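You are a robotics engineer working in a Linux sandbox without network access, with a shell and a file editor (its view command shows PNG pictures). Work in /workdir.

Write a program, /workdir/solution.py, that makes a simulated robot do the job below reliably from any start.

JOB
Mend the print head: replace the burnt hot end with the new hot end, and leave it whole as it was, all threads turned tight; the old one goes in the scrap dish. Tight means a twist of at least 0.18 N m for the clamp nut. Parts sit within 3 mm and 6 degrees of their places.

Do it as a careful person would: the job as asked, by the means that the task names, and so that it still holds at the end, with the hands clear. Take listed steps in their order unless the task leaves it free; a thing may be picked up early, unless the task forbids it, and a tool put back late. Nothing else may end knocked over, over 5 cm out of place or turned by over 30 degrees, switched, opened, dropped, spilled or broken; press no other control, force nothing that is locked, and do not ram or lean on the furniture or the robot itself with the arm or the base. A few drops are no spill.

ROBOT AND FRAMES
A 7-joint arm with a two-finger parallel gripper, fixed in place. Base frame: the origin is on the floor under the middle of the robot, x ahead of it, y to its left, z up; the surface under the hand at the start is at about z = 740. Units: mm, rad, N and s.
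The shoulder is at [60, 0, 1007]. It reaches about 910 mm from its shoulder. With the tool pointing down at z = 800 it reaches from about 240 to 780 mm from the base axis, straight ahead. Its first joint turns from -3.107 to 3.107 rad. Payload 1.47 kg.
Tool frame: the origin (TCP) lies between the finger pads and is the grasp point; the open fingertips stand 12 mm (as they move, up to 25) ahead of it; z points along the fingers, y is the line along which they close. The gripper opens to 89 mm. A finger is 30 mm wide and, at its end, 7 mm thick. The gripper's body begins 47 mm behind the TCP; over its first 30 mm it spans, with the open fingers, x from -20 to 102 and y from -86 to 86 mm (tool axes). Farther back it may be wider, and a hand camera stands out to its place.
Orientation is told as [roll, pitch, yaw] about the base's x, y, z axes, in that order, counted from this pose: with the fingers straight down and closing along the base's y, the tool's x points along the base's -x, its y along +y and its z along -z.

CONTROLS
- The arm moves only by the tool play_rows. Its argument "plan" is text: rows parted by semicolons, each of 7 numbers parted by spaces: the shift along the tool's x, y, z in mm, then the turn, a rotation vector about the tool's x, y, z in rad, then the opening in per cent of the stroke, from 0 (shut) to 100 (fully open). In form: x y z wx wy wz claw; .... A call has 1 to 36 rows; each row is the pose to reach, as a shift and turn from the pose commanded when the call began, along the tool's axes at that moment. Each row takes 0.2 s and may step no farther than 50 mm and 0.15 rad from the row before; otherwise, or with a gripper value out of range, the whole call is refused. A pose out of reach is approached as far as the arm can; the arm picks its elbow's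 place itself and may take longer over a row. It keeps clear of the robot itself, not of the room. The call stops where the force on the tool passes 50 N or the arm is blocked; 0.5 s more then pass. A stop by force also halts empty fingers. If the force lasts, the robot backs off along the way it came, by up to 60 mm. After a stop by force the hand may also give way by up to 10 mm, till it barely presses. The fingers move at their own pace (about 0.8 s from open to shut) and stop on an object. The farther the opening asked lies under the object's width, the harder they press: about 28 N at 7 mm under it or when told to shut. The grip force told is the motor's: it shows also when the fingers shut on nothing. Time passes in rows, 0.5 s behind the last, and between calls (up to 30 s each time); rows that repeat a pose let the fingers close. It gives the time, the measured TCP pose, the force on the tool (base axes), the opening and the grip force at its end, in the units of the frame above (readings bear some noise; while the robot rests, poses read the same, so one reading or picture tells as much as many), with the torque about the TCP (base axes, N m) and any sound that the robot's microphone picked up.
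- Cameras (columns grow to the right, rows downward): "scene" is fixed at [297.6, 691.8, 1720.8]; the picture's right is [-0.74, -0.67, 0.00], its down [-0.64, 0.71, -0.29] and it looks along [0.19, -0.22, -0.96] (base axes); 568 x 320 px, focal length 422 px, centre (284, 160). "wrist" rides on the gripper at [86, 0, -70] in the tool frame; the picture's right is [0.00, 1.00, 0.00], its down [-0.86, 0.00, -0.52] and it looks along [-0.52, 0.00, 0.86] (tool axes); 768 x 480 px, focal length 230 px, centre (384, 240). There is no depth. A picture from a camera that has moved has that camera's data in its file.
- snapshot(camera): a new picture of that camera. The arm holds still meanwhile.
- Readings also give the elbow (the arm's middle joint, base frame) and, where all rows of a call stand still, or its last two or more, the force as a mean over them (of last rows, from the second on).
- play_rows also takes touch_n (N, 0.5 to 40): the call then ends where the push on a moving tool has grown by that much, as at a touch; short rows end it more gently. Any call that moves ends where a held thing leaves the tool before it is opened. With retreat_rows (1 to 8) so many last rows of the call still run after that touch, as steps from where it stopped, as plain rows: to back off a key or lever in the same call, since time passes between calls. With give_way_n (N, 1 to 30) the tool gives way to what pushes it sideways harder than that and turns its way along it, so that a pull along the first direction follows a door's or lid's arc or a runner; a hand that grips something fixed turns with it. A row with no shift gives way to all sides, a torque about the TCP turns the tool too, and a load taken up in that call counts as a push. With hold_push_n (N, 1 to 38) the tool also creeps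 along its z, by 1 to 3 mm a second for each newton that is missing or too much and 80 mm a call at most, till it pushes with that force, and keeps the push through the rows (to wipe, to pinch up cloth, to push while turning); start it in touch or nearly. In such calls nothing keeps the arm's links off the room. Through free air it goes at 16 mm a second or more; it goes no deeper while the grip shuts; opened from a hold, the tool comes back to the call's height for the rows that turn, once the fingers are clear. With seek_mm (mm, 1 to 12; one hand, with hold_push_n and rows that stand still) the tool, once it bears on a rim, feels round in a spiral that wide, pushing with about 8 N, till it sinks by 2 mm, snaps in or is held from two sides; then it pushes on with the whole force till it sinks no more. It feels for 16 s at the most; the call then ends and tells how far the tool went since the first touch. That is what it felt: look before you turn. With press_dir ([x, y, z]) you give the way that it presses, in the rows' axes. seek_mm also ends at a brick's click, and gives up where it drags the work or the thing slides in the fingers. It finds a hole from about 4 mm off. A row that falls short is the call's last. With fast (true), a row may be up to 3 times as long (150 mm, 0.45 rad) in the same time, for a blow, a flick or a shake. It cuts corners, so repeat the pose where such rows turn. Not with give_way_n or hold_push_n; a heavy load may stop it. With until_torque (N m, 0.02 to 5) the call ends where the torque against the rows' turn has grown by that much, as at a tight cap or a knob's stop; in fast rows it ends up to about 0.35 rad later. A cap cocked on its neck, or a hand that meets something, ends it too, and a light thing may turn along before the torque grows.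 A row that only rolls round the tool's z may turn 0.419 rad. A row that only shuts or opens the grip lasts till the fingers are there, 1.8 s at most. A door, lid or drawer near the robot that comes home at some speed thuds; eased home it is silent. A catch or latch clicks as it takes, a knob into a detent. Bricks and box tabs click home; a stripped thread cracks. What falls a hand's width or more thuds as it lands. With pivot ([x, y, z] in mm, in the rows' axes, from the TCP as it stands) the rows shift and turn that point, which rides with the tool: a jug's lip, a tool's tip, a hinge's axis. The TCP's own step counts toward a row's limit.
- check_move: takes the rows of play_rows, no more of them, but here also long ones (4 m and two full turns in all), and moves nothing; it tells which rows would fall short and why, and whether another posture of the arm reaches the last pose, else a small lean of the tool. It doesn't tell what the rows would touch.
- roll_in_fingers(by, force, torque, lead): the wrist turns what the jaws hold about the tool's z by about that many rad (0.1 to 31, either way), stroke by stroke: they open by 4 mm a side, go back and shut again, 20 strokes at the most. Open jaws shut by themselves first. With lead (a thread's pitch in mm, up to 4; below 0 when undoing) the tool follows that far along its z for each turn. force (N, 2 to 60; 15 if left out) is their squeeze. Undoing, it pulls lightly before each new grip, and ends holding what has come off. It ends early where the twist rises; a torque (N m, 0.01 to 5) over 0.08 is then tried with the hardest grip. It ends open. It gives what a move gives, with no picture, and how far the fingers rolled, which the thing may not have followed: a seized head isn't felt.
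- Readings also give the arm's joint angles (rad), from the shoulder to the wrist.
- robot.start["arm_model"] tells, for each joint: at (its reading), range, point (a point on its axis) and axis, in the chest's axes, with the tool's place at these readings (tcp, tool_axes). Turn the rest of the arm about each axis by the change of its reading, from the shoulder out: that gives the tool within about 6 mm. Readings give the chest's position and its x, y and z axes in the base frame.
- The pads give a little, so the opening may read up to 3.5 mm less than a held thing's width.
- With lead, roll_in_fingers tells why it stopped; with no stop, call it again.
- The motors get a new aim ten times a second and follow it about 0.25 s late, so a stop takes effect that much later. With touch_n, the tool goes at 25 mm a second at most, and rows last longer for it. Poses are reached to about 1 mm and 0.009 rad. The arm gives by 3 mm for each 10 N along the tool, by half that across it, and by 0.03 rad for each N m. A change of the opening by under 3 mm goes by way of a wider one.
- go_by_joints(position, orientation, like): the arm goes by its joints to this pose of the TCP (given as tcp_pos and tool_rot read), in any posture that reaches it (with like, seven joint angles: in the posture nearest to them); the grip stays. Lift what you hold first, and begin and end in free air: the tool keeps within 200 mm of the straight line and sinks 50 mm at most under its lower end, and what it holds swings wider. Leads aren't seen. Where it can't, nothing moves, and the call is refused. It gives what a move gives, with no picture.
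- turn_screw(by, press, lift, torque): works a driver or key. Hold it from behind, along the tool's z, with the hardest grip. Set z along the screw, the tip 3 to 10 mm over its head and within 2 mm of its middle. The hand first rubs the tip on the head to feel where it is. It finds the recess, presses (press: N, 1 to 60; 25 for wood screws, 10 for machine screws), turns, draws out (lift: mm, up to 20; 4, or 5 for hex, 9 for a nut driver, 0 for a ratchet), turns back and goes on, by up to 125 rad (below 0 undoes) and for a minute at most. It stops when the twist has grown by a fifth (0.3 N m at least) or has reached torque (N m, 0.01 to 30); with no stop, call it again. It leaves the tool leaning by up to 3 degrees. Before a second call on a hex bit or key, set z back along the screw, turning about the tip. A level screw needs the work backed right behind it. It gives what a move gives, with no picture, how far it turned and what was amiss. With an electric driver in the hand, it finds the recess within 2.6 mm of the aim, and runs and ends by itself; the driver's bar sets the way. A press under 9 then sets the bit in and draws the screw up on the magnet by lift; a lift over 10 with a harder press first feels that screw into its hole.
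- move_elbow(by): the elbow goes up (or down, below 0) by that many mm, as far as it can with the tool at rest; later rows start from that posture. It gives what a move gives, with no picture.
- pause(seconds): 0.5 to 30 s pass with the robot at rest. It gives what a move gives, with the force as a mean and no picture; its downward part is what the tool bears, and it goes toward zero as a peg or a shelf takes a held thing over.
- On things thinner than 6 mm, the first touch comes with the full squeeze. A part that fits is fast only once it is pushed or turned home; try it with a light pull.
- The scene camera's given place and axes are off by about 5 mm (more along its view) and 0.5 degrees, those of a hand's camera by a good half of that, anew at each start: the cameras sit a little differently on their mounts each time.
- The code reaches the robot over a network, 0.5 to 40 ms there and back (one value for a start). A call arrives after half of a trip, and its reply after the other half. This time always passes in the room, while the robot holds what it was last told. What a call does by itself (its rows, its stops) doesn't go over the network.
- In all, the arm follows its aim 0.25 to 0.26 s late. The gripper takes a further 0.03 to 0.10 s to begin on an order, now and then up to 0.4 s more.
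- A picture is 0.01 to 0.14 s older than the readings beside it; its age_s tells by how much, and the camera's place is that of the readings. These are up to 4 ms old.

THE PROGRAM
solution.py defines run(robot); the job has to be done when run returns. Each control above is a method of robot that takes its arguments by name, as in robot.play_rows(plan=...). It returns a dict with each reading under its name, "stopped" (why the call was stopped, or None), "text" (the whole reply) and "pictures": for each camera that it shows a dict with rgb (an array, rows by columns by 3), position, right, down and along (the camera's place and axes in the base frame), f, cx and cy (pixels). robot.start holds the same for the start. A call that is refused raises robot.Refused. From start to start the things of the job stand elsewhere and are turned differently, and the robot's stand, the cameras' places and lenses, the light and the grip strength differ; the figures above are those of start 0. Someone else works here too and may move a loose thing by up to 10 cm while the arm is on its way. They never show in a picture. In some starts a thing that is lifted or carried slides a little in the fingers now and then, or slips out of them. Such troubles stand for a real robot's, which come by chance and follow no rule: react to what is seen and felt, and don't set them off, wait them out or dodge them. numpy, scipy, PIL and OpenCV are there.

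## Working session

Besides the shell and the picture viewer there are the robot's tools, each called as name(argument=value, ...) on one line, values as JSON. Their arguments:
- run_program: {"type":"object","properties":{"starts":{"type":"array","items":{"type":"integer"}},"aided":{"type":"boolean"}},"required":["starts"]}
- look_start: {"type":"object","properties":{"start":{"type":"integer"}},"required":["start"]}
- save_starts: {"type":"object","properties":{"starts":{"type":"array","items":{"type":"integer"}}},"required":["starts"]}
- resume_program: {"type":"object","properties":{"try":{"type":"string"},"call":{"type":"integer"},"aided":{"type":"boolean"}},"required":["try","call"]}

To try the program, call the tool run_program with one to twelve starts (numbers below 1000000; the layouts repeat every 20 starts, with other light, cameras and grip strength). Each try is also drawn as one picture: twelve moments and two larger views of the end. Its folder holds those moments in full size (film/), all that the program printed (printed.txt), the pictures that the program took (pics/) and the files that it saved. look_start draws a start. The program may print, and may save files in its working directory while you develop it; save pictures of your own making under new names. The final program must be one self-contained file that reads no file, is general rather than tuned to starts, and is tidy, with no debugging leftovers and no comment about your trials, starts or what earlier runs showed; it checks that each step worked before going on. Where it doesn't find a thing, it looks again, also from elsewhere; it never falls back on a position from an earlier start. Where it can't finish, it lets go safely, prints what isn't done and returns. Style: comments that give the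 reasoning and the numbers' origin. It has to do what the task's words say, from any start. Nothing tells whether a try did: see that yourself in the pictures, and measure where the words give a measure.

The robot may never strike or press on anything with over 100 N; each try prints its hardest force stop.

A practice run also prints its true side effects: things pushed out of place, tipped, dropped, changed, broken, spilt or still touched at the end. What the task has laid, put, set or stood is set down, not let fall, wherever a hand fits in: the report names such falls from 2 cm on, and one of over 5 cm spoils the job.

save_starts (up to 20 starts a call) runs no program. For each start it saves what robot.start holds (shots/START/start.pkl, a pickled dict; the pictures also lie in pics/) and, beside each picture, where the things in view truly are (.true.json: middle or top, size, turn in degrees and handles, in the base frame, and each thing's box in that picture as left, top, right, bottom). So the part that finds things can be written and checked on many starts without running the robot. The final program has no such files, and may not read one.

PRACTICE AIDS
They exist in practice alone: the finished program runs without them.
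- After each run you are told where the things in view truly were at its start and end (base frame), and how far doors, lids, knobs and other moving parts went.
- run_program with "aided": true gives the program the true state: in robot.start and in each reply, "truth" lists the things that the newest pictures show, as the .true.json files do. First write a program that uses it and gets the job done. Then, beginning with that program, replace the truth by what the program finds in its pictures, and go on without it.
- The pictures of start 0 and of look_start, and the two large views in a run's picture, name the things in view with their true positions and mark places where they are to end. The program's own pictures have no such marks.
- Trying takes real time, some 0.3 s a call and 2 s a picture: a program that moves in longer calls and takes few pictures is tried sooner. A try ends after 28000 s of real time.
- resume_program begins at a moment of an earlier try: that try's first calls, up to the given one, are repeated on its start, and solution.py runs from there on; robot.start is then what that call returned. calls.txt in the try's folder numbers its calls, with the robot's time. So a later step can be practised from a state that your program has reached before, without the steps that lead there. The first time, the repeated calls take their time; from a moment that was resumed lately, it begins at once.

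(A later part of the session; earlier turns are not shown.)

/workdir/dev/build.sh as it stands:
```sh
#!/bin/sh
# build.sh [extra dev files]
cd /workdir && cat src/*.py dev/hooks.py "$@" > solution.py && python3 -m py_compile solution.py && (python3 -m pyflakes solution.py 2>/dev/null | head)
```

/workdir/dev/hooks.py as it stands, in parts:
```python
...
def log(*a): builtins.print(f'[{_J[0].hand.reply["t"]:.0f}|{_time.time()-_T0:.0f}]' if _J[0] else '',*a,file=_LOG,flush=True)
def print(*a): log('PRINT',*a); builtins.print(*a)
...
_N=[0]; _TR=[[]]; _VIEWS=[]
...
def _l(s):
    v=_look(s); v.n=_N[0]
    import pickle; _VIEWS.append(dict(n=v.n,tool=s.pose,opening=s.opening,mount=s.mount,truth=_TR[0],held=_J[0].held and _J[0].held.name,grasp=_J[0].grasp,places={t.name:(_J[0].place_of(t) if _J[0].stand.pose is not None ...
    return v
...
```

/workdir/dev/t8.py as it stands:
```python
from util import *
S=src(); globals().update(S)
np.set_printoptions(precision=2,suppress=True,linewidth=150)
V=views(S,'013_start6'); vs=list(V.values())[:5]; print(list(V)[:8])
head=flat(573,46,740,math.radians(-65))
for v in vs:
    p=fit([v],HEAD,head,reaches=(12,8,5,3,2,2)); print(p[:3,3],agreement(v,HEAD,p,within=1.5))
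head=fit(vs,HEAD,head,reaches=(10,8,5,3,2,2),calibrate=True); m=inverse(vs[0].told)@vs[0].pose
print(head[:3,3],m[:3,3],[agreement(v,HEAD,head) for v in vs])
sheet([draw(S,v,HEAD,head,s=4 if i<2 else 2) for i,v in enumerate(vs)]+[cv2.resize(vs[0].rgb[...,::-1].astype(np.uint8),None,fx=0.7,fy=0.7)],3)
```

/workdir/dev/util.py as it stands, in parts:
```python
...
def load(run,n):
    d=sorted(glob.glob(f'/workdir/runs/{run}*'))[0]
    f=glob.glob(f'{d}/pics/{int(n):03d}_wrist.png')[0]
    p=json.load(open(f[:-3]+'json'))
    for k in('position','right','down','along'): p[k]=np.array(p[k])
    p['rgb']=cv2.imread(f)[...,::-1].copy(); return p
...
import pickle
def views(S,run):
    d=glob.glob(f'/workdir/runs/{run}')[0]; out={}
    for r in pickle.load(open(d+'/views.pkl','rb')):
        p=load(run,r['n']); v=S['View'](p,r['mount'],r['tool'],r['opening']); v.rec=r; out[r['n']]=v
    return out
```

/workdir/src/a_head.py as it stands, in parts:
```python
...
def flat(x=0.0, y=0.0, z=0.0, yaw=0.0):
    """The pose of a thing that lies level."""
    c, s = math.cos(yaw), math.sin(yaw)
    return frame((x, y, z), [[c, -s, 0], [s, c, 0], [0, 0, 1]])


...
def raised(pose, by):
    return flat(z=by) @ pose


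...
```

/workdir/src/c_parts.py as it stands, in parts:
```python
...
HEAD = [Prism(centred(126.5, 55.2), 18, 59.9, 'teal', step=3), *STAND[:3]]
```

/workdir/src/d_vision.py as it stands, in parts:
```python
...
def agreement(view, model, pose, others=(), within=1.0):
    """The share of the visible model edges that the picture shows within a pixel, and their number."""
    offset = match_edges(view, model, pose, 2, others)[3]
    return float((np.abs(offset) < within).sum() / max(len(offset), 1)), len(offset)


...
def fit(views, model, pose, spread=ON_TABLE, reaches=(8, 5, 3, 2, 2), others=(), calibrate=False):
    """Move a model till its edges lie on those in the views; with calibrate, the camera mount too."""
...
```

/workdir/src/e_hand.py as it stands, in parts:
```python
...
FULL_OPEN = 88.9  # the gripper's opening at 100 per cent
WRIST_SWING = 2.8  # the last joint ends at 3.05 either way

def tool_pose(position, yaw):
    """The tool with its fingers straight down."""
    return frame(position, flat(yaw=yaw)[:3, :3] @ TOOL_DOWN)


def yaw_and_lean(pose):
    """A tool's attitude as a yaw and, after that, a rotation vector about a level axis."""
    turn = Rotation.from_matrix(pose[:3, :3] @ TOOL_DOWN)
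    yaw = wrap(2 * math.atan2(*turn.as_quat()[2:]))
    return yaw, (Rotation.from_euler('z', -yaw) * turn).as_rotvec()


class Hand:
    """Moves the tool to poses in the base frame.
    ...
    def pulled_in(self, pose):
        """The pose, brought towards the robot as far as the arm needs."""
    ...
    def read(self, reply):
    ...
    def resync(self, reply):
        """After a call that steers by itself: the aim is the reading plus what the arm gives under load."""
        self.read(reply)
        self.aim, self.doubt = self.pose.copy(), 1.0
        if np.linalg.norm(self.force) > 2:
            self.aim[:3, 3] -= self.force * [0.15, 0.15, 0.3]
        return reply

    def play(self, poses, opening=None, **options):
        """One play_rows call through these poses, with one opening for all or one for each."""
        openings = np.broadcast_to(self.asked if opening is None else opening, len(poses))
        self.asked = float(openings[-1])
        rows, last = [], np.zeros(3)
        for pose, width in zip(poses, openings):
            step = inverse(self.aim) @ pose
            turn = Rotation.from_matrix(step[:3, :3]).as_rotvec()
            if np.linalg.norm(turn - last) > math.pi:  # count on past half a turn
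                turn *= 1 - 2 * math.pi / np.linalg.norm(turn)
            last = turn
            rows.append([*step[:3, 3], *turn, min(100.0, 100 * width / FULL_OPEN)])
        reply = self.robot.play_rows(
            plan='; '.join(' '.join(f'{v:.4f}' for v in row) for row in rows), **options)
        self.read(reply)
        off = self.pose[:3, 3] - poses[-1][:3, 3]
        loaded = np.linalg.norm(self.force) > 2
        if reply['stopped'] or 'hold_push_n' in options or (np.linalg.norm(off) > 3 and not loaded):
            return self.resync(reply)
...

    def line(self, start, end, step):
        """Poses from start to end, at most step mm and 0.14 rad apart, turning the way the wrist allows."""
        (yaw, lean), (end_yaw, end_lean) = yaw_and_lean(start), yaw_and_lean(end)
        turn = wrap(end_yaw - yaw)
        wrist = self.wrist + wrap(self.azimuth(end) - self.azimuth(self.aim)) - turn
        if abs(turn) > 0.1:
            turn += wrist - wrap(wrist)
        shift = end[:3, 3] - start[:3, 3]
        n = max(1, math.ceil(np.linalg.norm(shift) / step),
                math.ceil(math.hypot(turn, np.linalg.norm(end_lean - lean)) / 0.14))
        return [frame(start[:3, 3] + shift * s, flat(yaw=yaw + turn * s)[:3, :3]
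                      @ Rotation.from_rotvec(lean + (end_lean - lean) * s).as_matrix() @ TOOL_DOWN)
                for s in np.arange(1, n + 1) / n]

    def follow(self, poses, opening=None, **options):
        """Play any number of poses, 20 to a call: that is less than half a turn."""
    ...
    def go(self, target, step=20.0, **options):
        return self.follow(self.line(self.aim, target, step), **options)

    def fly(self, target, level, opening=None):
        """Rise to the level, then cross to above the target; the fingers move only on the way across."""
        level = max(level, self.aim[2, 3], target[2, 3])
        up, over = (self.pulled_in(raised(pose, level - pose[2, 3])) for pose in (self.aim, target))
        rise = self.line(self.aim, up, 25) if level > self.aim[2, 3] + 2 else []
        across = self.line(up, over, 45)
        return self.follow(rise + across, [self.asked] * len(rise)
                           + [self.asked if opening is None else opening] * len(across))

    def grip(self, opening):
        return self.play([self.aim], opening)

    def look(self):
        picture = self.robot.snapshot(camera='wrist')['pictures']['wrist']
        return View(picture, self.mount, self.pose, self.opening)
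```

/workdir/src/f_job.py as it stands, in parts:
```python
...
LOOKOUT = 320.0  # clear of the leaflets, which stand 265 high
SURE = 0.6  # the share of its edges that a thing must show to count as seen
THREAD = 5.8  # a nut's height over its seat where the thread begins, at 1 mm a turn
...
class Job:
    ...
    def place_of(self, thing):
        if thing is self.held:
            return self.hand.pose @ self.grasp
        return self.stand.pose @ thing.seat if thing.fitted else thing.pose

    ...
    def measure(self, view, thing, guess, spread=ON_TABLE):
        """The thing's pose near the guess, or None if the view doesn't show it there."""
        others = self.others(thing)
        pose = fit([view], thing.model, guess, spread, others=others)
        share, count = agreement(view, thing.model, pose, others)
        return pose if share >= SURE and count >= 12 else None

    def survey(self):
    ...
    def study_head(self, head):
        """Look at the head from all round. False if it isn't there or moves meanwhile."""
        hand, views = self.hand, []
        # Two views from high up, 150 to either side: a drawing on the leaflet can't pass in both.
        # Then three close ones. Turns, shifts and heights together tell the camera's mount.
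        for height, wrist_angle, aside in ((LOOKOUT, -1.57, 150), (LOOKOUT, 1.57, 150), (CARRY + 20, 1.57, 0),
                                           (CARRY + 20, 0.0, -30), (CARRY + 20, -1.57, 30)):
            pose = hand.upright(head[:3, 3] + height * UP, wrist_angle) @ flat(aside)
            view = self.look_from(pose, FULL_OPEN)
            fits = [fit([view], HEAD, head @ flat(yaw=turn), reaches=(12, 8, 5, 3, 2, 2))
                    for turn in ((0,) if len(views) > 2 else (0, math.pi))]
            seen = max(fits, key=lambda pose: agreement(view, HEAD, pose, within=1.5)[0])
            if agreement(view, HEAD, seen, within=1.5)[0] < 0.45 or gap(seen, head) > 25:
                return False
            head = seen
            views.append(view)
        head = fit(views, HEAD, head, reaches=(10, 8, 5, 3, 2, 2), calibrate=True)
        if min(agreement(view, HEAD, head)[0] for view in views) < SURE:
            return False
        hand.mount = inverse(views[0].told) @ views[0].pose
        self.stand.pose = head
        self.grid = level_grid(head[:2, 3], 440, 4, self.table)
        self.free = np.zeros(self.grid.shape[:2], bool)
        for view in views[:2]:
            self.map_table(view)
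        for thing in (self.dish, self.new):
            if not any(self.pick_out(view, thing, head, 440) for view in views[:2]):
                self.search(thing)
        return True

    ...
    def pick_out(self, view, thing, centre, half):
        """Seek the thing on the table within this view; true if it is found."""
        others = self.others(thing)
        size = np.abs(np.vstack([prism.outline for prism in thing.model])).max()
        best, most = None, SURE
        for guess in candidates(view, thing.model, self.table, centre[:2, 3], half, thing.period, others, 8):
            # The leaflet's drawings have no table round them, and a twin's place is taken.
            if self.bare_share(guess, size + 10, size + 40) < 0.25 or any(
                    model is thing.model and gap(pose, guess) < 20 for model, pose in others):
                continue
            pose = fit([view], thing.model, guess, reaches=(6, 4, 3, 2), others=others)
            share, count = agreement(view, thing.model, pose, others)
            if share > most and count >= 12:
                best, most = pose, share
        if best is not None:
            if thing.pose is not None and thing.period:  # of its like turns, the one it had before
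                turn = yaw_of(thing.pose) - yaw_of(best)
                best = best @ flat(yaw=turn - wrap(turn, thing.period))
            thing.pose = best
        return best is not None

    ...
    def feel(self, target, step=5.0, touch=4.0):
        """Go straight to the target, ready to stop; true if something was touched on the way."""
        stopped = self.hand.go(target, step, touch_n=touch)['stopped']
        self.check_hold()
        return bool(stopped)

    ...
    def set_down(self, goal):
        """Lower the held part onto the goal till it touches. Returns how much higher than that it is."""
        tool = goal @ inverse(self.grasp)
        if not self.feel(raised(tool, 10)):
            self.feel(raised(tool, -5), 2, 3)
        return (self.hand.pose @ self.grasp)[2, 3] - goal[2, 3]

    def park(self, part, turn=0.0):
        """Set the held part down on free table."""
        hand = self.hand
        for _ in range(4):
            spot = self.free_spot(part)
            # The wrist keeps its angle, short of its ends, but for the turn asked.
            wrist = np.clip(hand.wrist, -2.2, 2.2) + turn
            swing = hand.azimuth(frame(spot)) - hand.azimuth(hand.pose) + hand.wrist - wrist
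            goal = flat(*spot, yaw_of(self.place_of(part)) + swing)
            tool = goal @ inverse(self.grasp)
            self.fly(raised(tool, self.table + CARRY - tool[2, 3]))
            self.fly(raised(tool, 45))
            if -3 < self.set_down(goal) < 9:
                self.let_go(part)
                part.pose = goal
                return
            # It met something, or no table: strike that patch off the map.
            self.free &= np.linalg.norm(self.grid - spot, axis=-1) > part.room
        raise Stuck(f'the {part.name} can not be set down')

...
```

View /tmp/m.png

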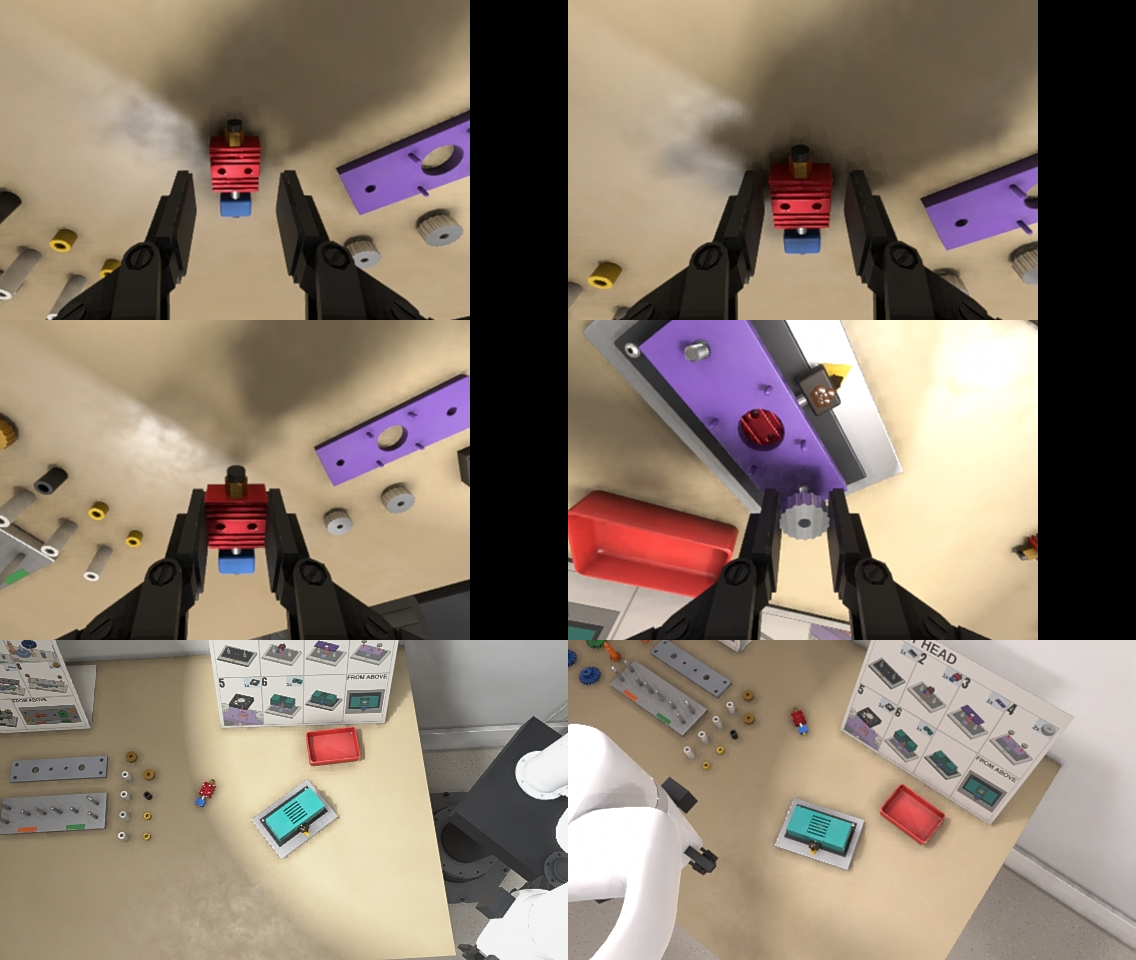

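```bash
cd /workdir && ls runs/013_start6/pics | head -30; ls runs/013_start6/pics | wc -l; head -20 runs/013_start6/calls.txt; ls runs/013_start0/pics | tr '\n' ' '; du -sh runs; df -h /workdir | tail -1
```

```text
000_scene.json
000_scene.png
000_wrist.json
000_wrist.png
005_wrist.json
005_wrist.png
010_wrist.json
010_wrist.png
014_wrist.json
014_wrist.png
017_wrist.json
017_wrist.png
021_wrist.json
021_wrist.png
025_wrist.json
025_wrist.png
028_wrist.json
028_wrist.png
033_wrist.json
033_wrist.png
037_wrist.json
037_wrist.png
040_wrist.json
040_wrist.png
044_wrist.json
044_wrist.png
049_wrist.json
049_wrist.png
054_wrist.json
054_wrist.png
56
1 5.6 s go_by_joints
2 8.9 s play_rows
3 9.7 s play_rows
4 9.7 s snapshot
5 14.4 s play_rows
6 15.5 s play_rows
7 16.2 s play_rows
8 16.3 s snapshot
9 18.5 s play_rows
10 21.0 s play_rows
11 21.0 s snapshot
12 24.1 s play_rows
13 24.8 s play_rows
14 24.9 s snapshot
15 27.9 s play_rows
16 28.6 s play_rows
17 28.6 s snapshot
18 32.0 s play_rows
19 33.5 s play_rows
20 33.6 s snapshot
000_scene.json 000_scene.png 000_wrist.json 000_wrist.png 005_wrist.json 005_wrist.png 010_wrist.json 010_wrist.png 013_wrist.json 013_wrist.png 017_wrist.json 017_wrist.png 020_wrist.json 020_wrist.png 024_wrist.json 024_wrist.png 029_wrist.json 029_wrist.png 044_wrist.json 044_wrist.png 048_wrist.json 048_wrist.png 058_wrist.json 058_wrist.png 063_wrist.json 063_wrist.png 078_wrist.json 078_wrist.png 082_wrist.json 082_wrist.png 096_wrist.json 096_wrist.png 099_wrist.json 099_wrist.png 104_wrist.json 104_wrist.png 107_wrist.json 107_wrist.png 114_wrist.json 114_wrist.png 118_wrist.json 118_wrist.png 122_wrist.json 122_wrist.png 126_wrist.json 126_wrist.png 134_wrist.json 134_wrist.png 184M	runs
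/dev/vda        252G  1.6G   80G   2% /
```

```bash
cd /workdir && python3 - <<'E'
s=open('dev/hooks.py').read()
s=s.replace("import pickle; _VIEWS.append(dict(n=v.n,","cv2.imwrite(f'v{v.n:03d}.png',v.rgb[...,::-1].astype(np.uint8))\n    import pickle; _VIEWS.append(dict(n=v.n,told=v.told,f=v.f,centre=v.centre,")
open('dev/hooks.py','w').write(s)
s=open('dev/util.py').read()
s=s[:s.index('def views')]+'''def views(S,run):
    d=sorted(glob.glob(f'/workdir/runs/{run}'))[0]; out={}
    old=[f for f in sorted(glob.glob(d+'/pics/*_wrist.json'))]
    for r in pickle.load(open(d+'/views.pkl','rb')):
        if 'told' in r:
            f=glob.glob(f'{d}/**/v{r["n"]:03d}.png',recursive=True)
            if not f: continue
            t=r['told']; p=dict(rgb=cv2.imread(f[0])[...,::-1],position=t[:3,3],right=t[:3,0],down=t[:3,1],along=t[:3,2],f=r['f'],cx=r['centre'][0]+.5,cy=r['centre'][1]+.5)
        else:
            c=S['apply'](r['tool'],[85.8,0,-70.3]); m=[f for f in old if np.linalg.norm(json.load(open(f))['position']-c)<0.45]
            if not m: continue
            old.remove(m[0]); p=load(run,m[0][-14:-11])
        v=S['View'](p,r['mount'],r['tool'],r['opening']); v.rec=r; out[r['n']]=v
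    return out
'''
open('dev/util.py','w').write(s)
E
cd dev; python3 t8.py
```

```text
[4, 23, 33, 54, 57, 76, 83]
[575.12  47.52 740.  ] (0.9361111111111111, 360)
[575.11  47.42 740.  ] (0.9277777777777778, 360)
[575.8   42.77 740.  ] (0.75, 320)
[575.94  42.72 740.  ] (0.7476635514018691, 321)
[574.86  48.34 740.  ] (0.8908045977011494, 348)
[572.67  46.02 740.  ] [-2.57  0.93  3.62] [(0.8583333333333333, 360), (0.875, 360), (0.889937106918239, 318), (0.8962264150943396, 318), (0.9017341040462428, 346)]
```

View /tmp/m.png

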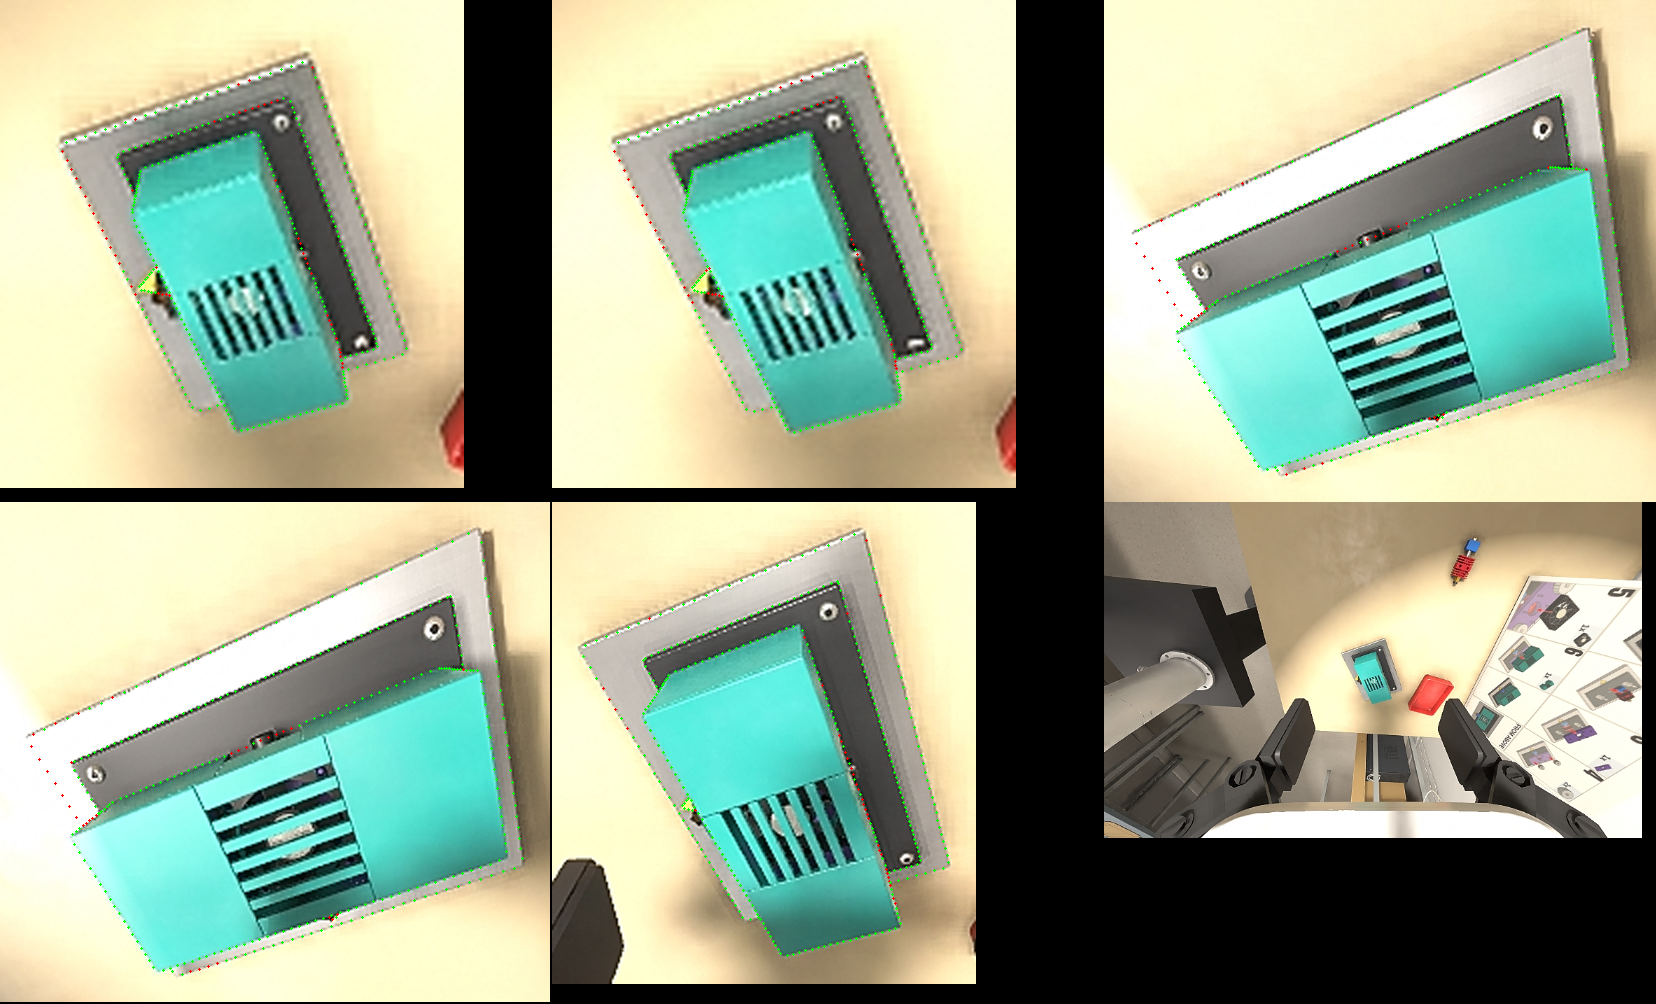

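```bash
cd /workdir && python3 - <<'E'
s=open('src/e_hand.py').read()
a=s.index("        self.read(reply)\n        off = self.pose"); b=s.index("    def line(self")
s=s[:a]+'''        self.read(reply)
        if 'hold_push_n' in options:
            return self.resync(reply)
        end, way = poses[-1].copy(), poses[-1][:3, 3] - self.aim[:3, 3]
        if reply['stopped'] and 'touch_n' in options and way.any():
            # After a touch the aim lies on the rows' line, as far along as the tool got.
            end[:3, 3] += way * ((self.pose[:3, 3] - end[:3, 3]) @ way) / (way @ way)
        off = self.pose[:3, 3] - end[:3, 3]
        turn = Rotation.from_matrix(self.pose[:3, :3] @ end[:3, :3].T).as_rotvec()
        loaded = np.linalg.norm(self.force) > 2
        if np.linalg.norm(off + self.force * -GIVE) > 4 or np.linalg.norm(turn) > 0.04:
            return self.resync(reply)
        self.aim = end
        if not loaded and np.linalg.norm(way) > 3:
            # A running mean of free arrivals. `doubt` is the aim's variance over a reading's;
            # it grows with the way, since rows follow the tool's not quite known axes.
            self.doubt += 0.05 + (way @ way) / 80 ** 2
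            gain = self.doubt / (self.doubt + 1)
            self.doubt *= 1 - gain
            self.aim[:3, 3] += gain * off
            self.aim[:3, :3] = Rotation.from_rotvec(0.4 * turn).as_matrix() @ self.aim[:3, :3]
        return reply

'''+s[b:]
s=s.replace("self.force * [0.15, 0.15, 0.3]","self.force * GIVE")
s=s.replace("WRIST_SWING = 2.8 ","GIVE = np.array([0.15, 0.15, 0.3])  # mm that the arm gives for each newton\nWRIST_SWING = 2.8 ")
s=s.replace("return self.follow(self.line(self.aim, target, step), **options)","""# The arm trails its aim: after long steps it needs a row of rest to arrive.
        return self.follow(self.line(self.aim, target, step) + [target] * (step > 8), **options)""")
s=s.replace("""        rise = self.line(self.aim, up, 25) if level > self.aim[2, 3] + 2 else []
        across = self.line(up, over, 45)
""","""        rise = self.line(self.aim, up, 25) if level > self.aim[2, 3] + 2 else []
        across = [self.pulled_in(pose) for pose in self.line(up, over, 40)] + [over] * 2
""")
open('src/e_hand.py','w').write(s)

s=open('src/f_job.py').read()
s=s.replace('''        pose = fit([view], thing.model, guess, spread, others=others)
        share, count = agreement(view, thing.model, pose, others)
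        return pose if share >= SURE and count >= 12 else None
''','''        best, most = None, SURE
        for x, y in ((0, 0), (5, 0), (-5, 0), (0, 5), (0, -5)):  # ribs and fins can trap a fit
            pose = fit([view], thing.model, guess @ flat(x, y), spread, others=others)
            share, count = agreement(view, thing.model, pose, others)
            if share > most and count >= 12:
                best, most = pose, share
            if most > 0.8:
                break
        return best
''')
s=s.replace("SURE = 0.6 ","SURE = 0.5 ")
s=s.replace('''            fits = [fit([view], HEAD, head @ flat(yaw=turn), reaches=(12, 8, 5, 3, 2, 2))
''','''            fits = [fit([view], HEAD, head @ flat(yaw=turn), (30, 30, 5, 0, 0, 1), (12, 8, 5, 3, 2, 2))
''')
s=s.replace('''            head = seen
''','''            head = raised(seen, self.table - seen[2, 3])
''')
s=s.replace('''        if min(agreement(view, HEAD, head)[0] for view in views) < SURE:''','''        if min(agreement(view, HEAD, head)[0] for view in views) < 0.4:''')
s=s.replace("if -3 < self.set_down(goal) < 9:","if -3 < self.set_down(goal) < 13:")
s=s.replace("if not self.feel(raised(tool, 10)):","if not self.feel(raised(tool, 15)):")
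s=s.replace("        self.hand.pose, self.hand.opening","XX")
open('src/f_job.py','w').write(s)
E
cat > dev/y2.py <<'E'
_play=Hand.play
_PL=open('plays.txt','w')
def _p(s,poses,opening=None,**o):
    a=s.aim.copy(); r=_play(s,poses,opening,**o)
    builtins.print(_N[0],len(poses),'way',poses[-1][:3,3]-a[:3,3],'off',s.pose[:3,3]-poses[-1][:3,3],'rot',1000*Rotation.from_matrix(s.pose[:3,:3]@poses[-1][:3,:3].T).as_rotvec(),'aimcorr',s.aim[:3,3]-poses[-1][:3,3],'F',s.force,'stop' if r['stopped'] else '',file=_PL,flush=True)
    return r
Hand.play=_p
_sd=Job.set_down
def _sd2(s,goal):
    s.measure(s.hand.look(),s.held,s.place_of(s.held))
    r=_sd(s,goal); log('   set down at',round(r,1)); return r
Job.set_down=_sd2
_sh=Job.study_head
def _sh2(s,head):
    n=len(_VIEWS); r=_sh(s,head); return r
Job.study_head=_sh2
_ti=Job.tighten
def _ti2(s,nut):
    _ti(s,nut); h=s.hand
    if nut is s.nuts[0]:
        h.go(tool_pose([*h.pose[:2,3],s.nut_level],yaw_and_lean(h.pose)[0])); h.grip(0); h.play([h.aim@flat(z=2.5)]*2); base=h.aim.copy()
        for k in range(9):
            h.play([base@flat(yaw=0.015*k)]*2); tr=s.robot.snapshot(camera='wrist')['truth'] if k%2==0 else []
            log('   twist',k,h.reply['ft_torque'],h.reply['tool_rot'][2],h.force,[(t['name'][:9],t['yaw']) for t in tr if t['name']=='print head stand' or t['name']=='clamp nut' and t['centre'][2]>770])
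        h.play([h.pose])
Job.tighten=_ti2
E
dev/build.sh dev/y2.py
```

```text
(no output)
```

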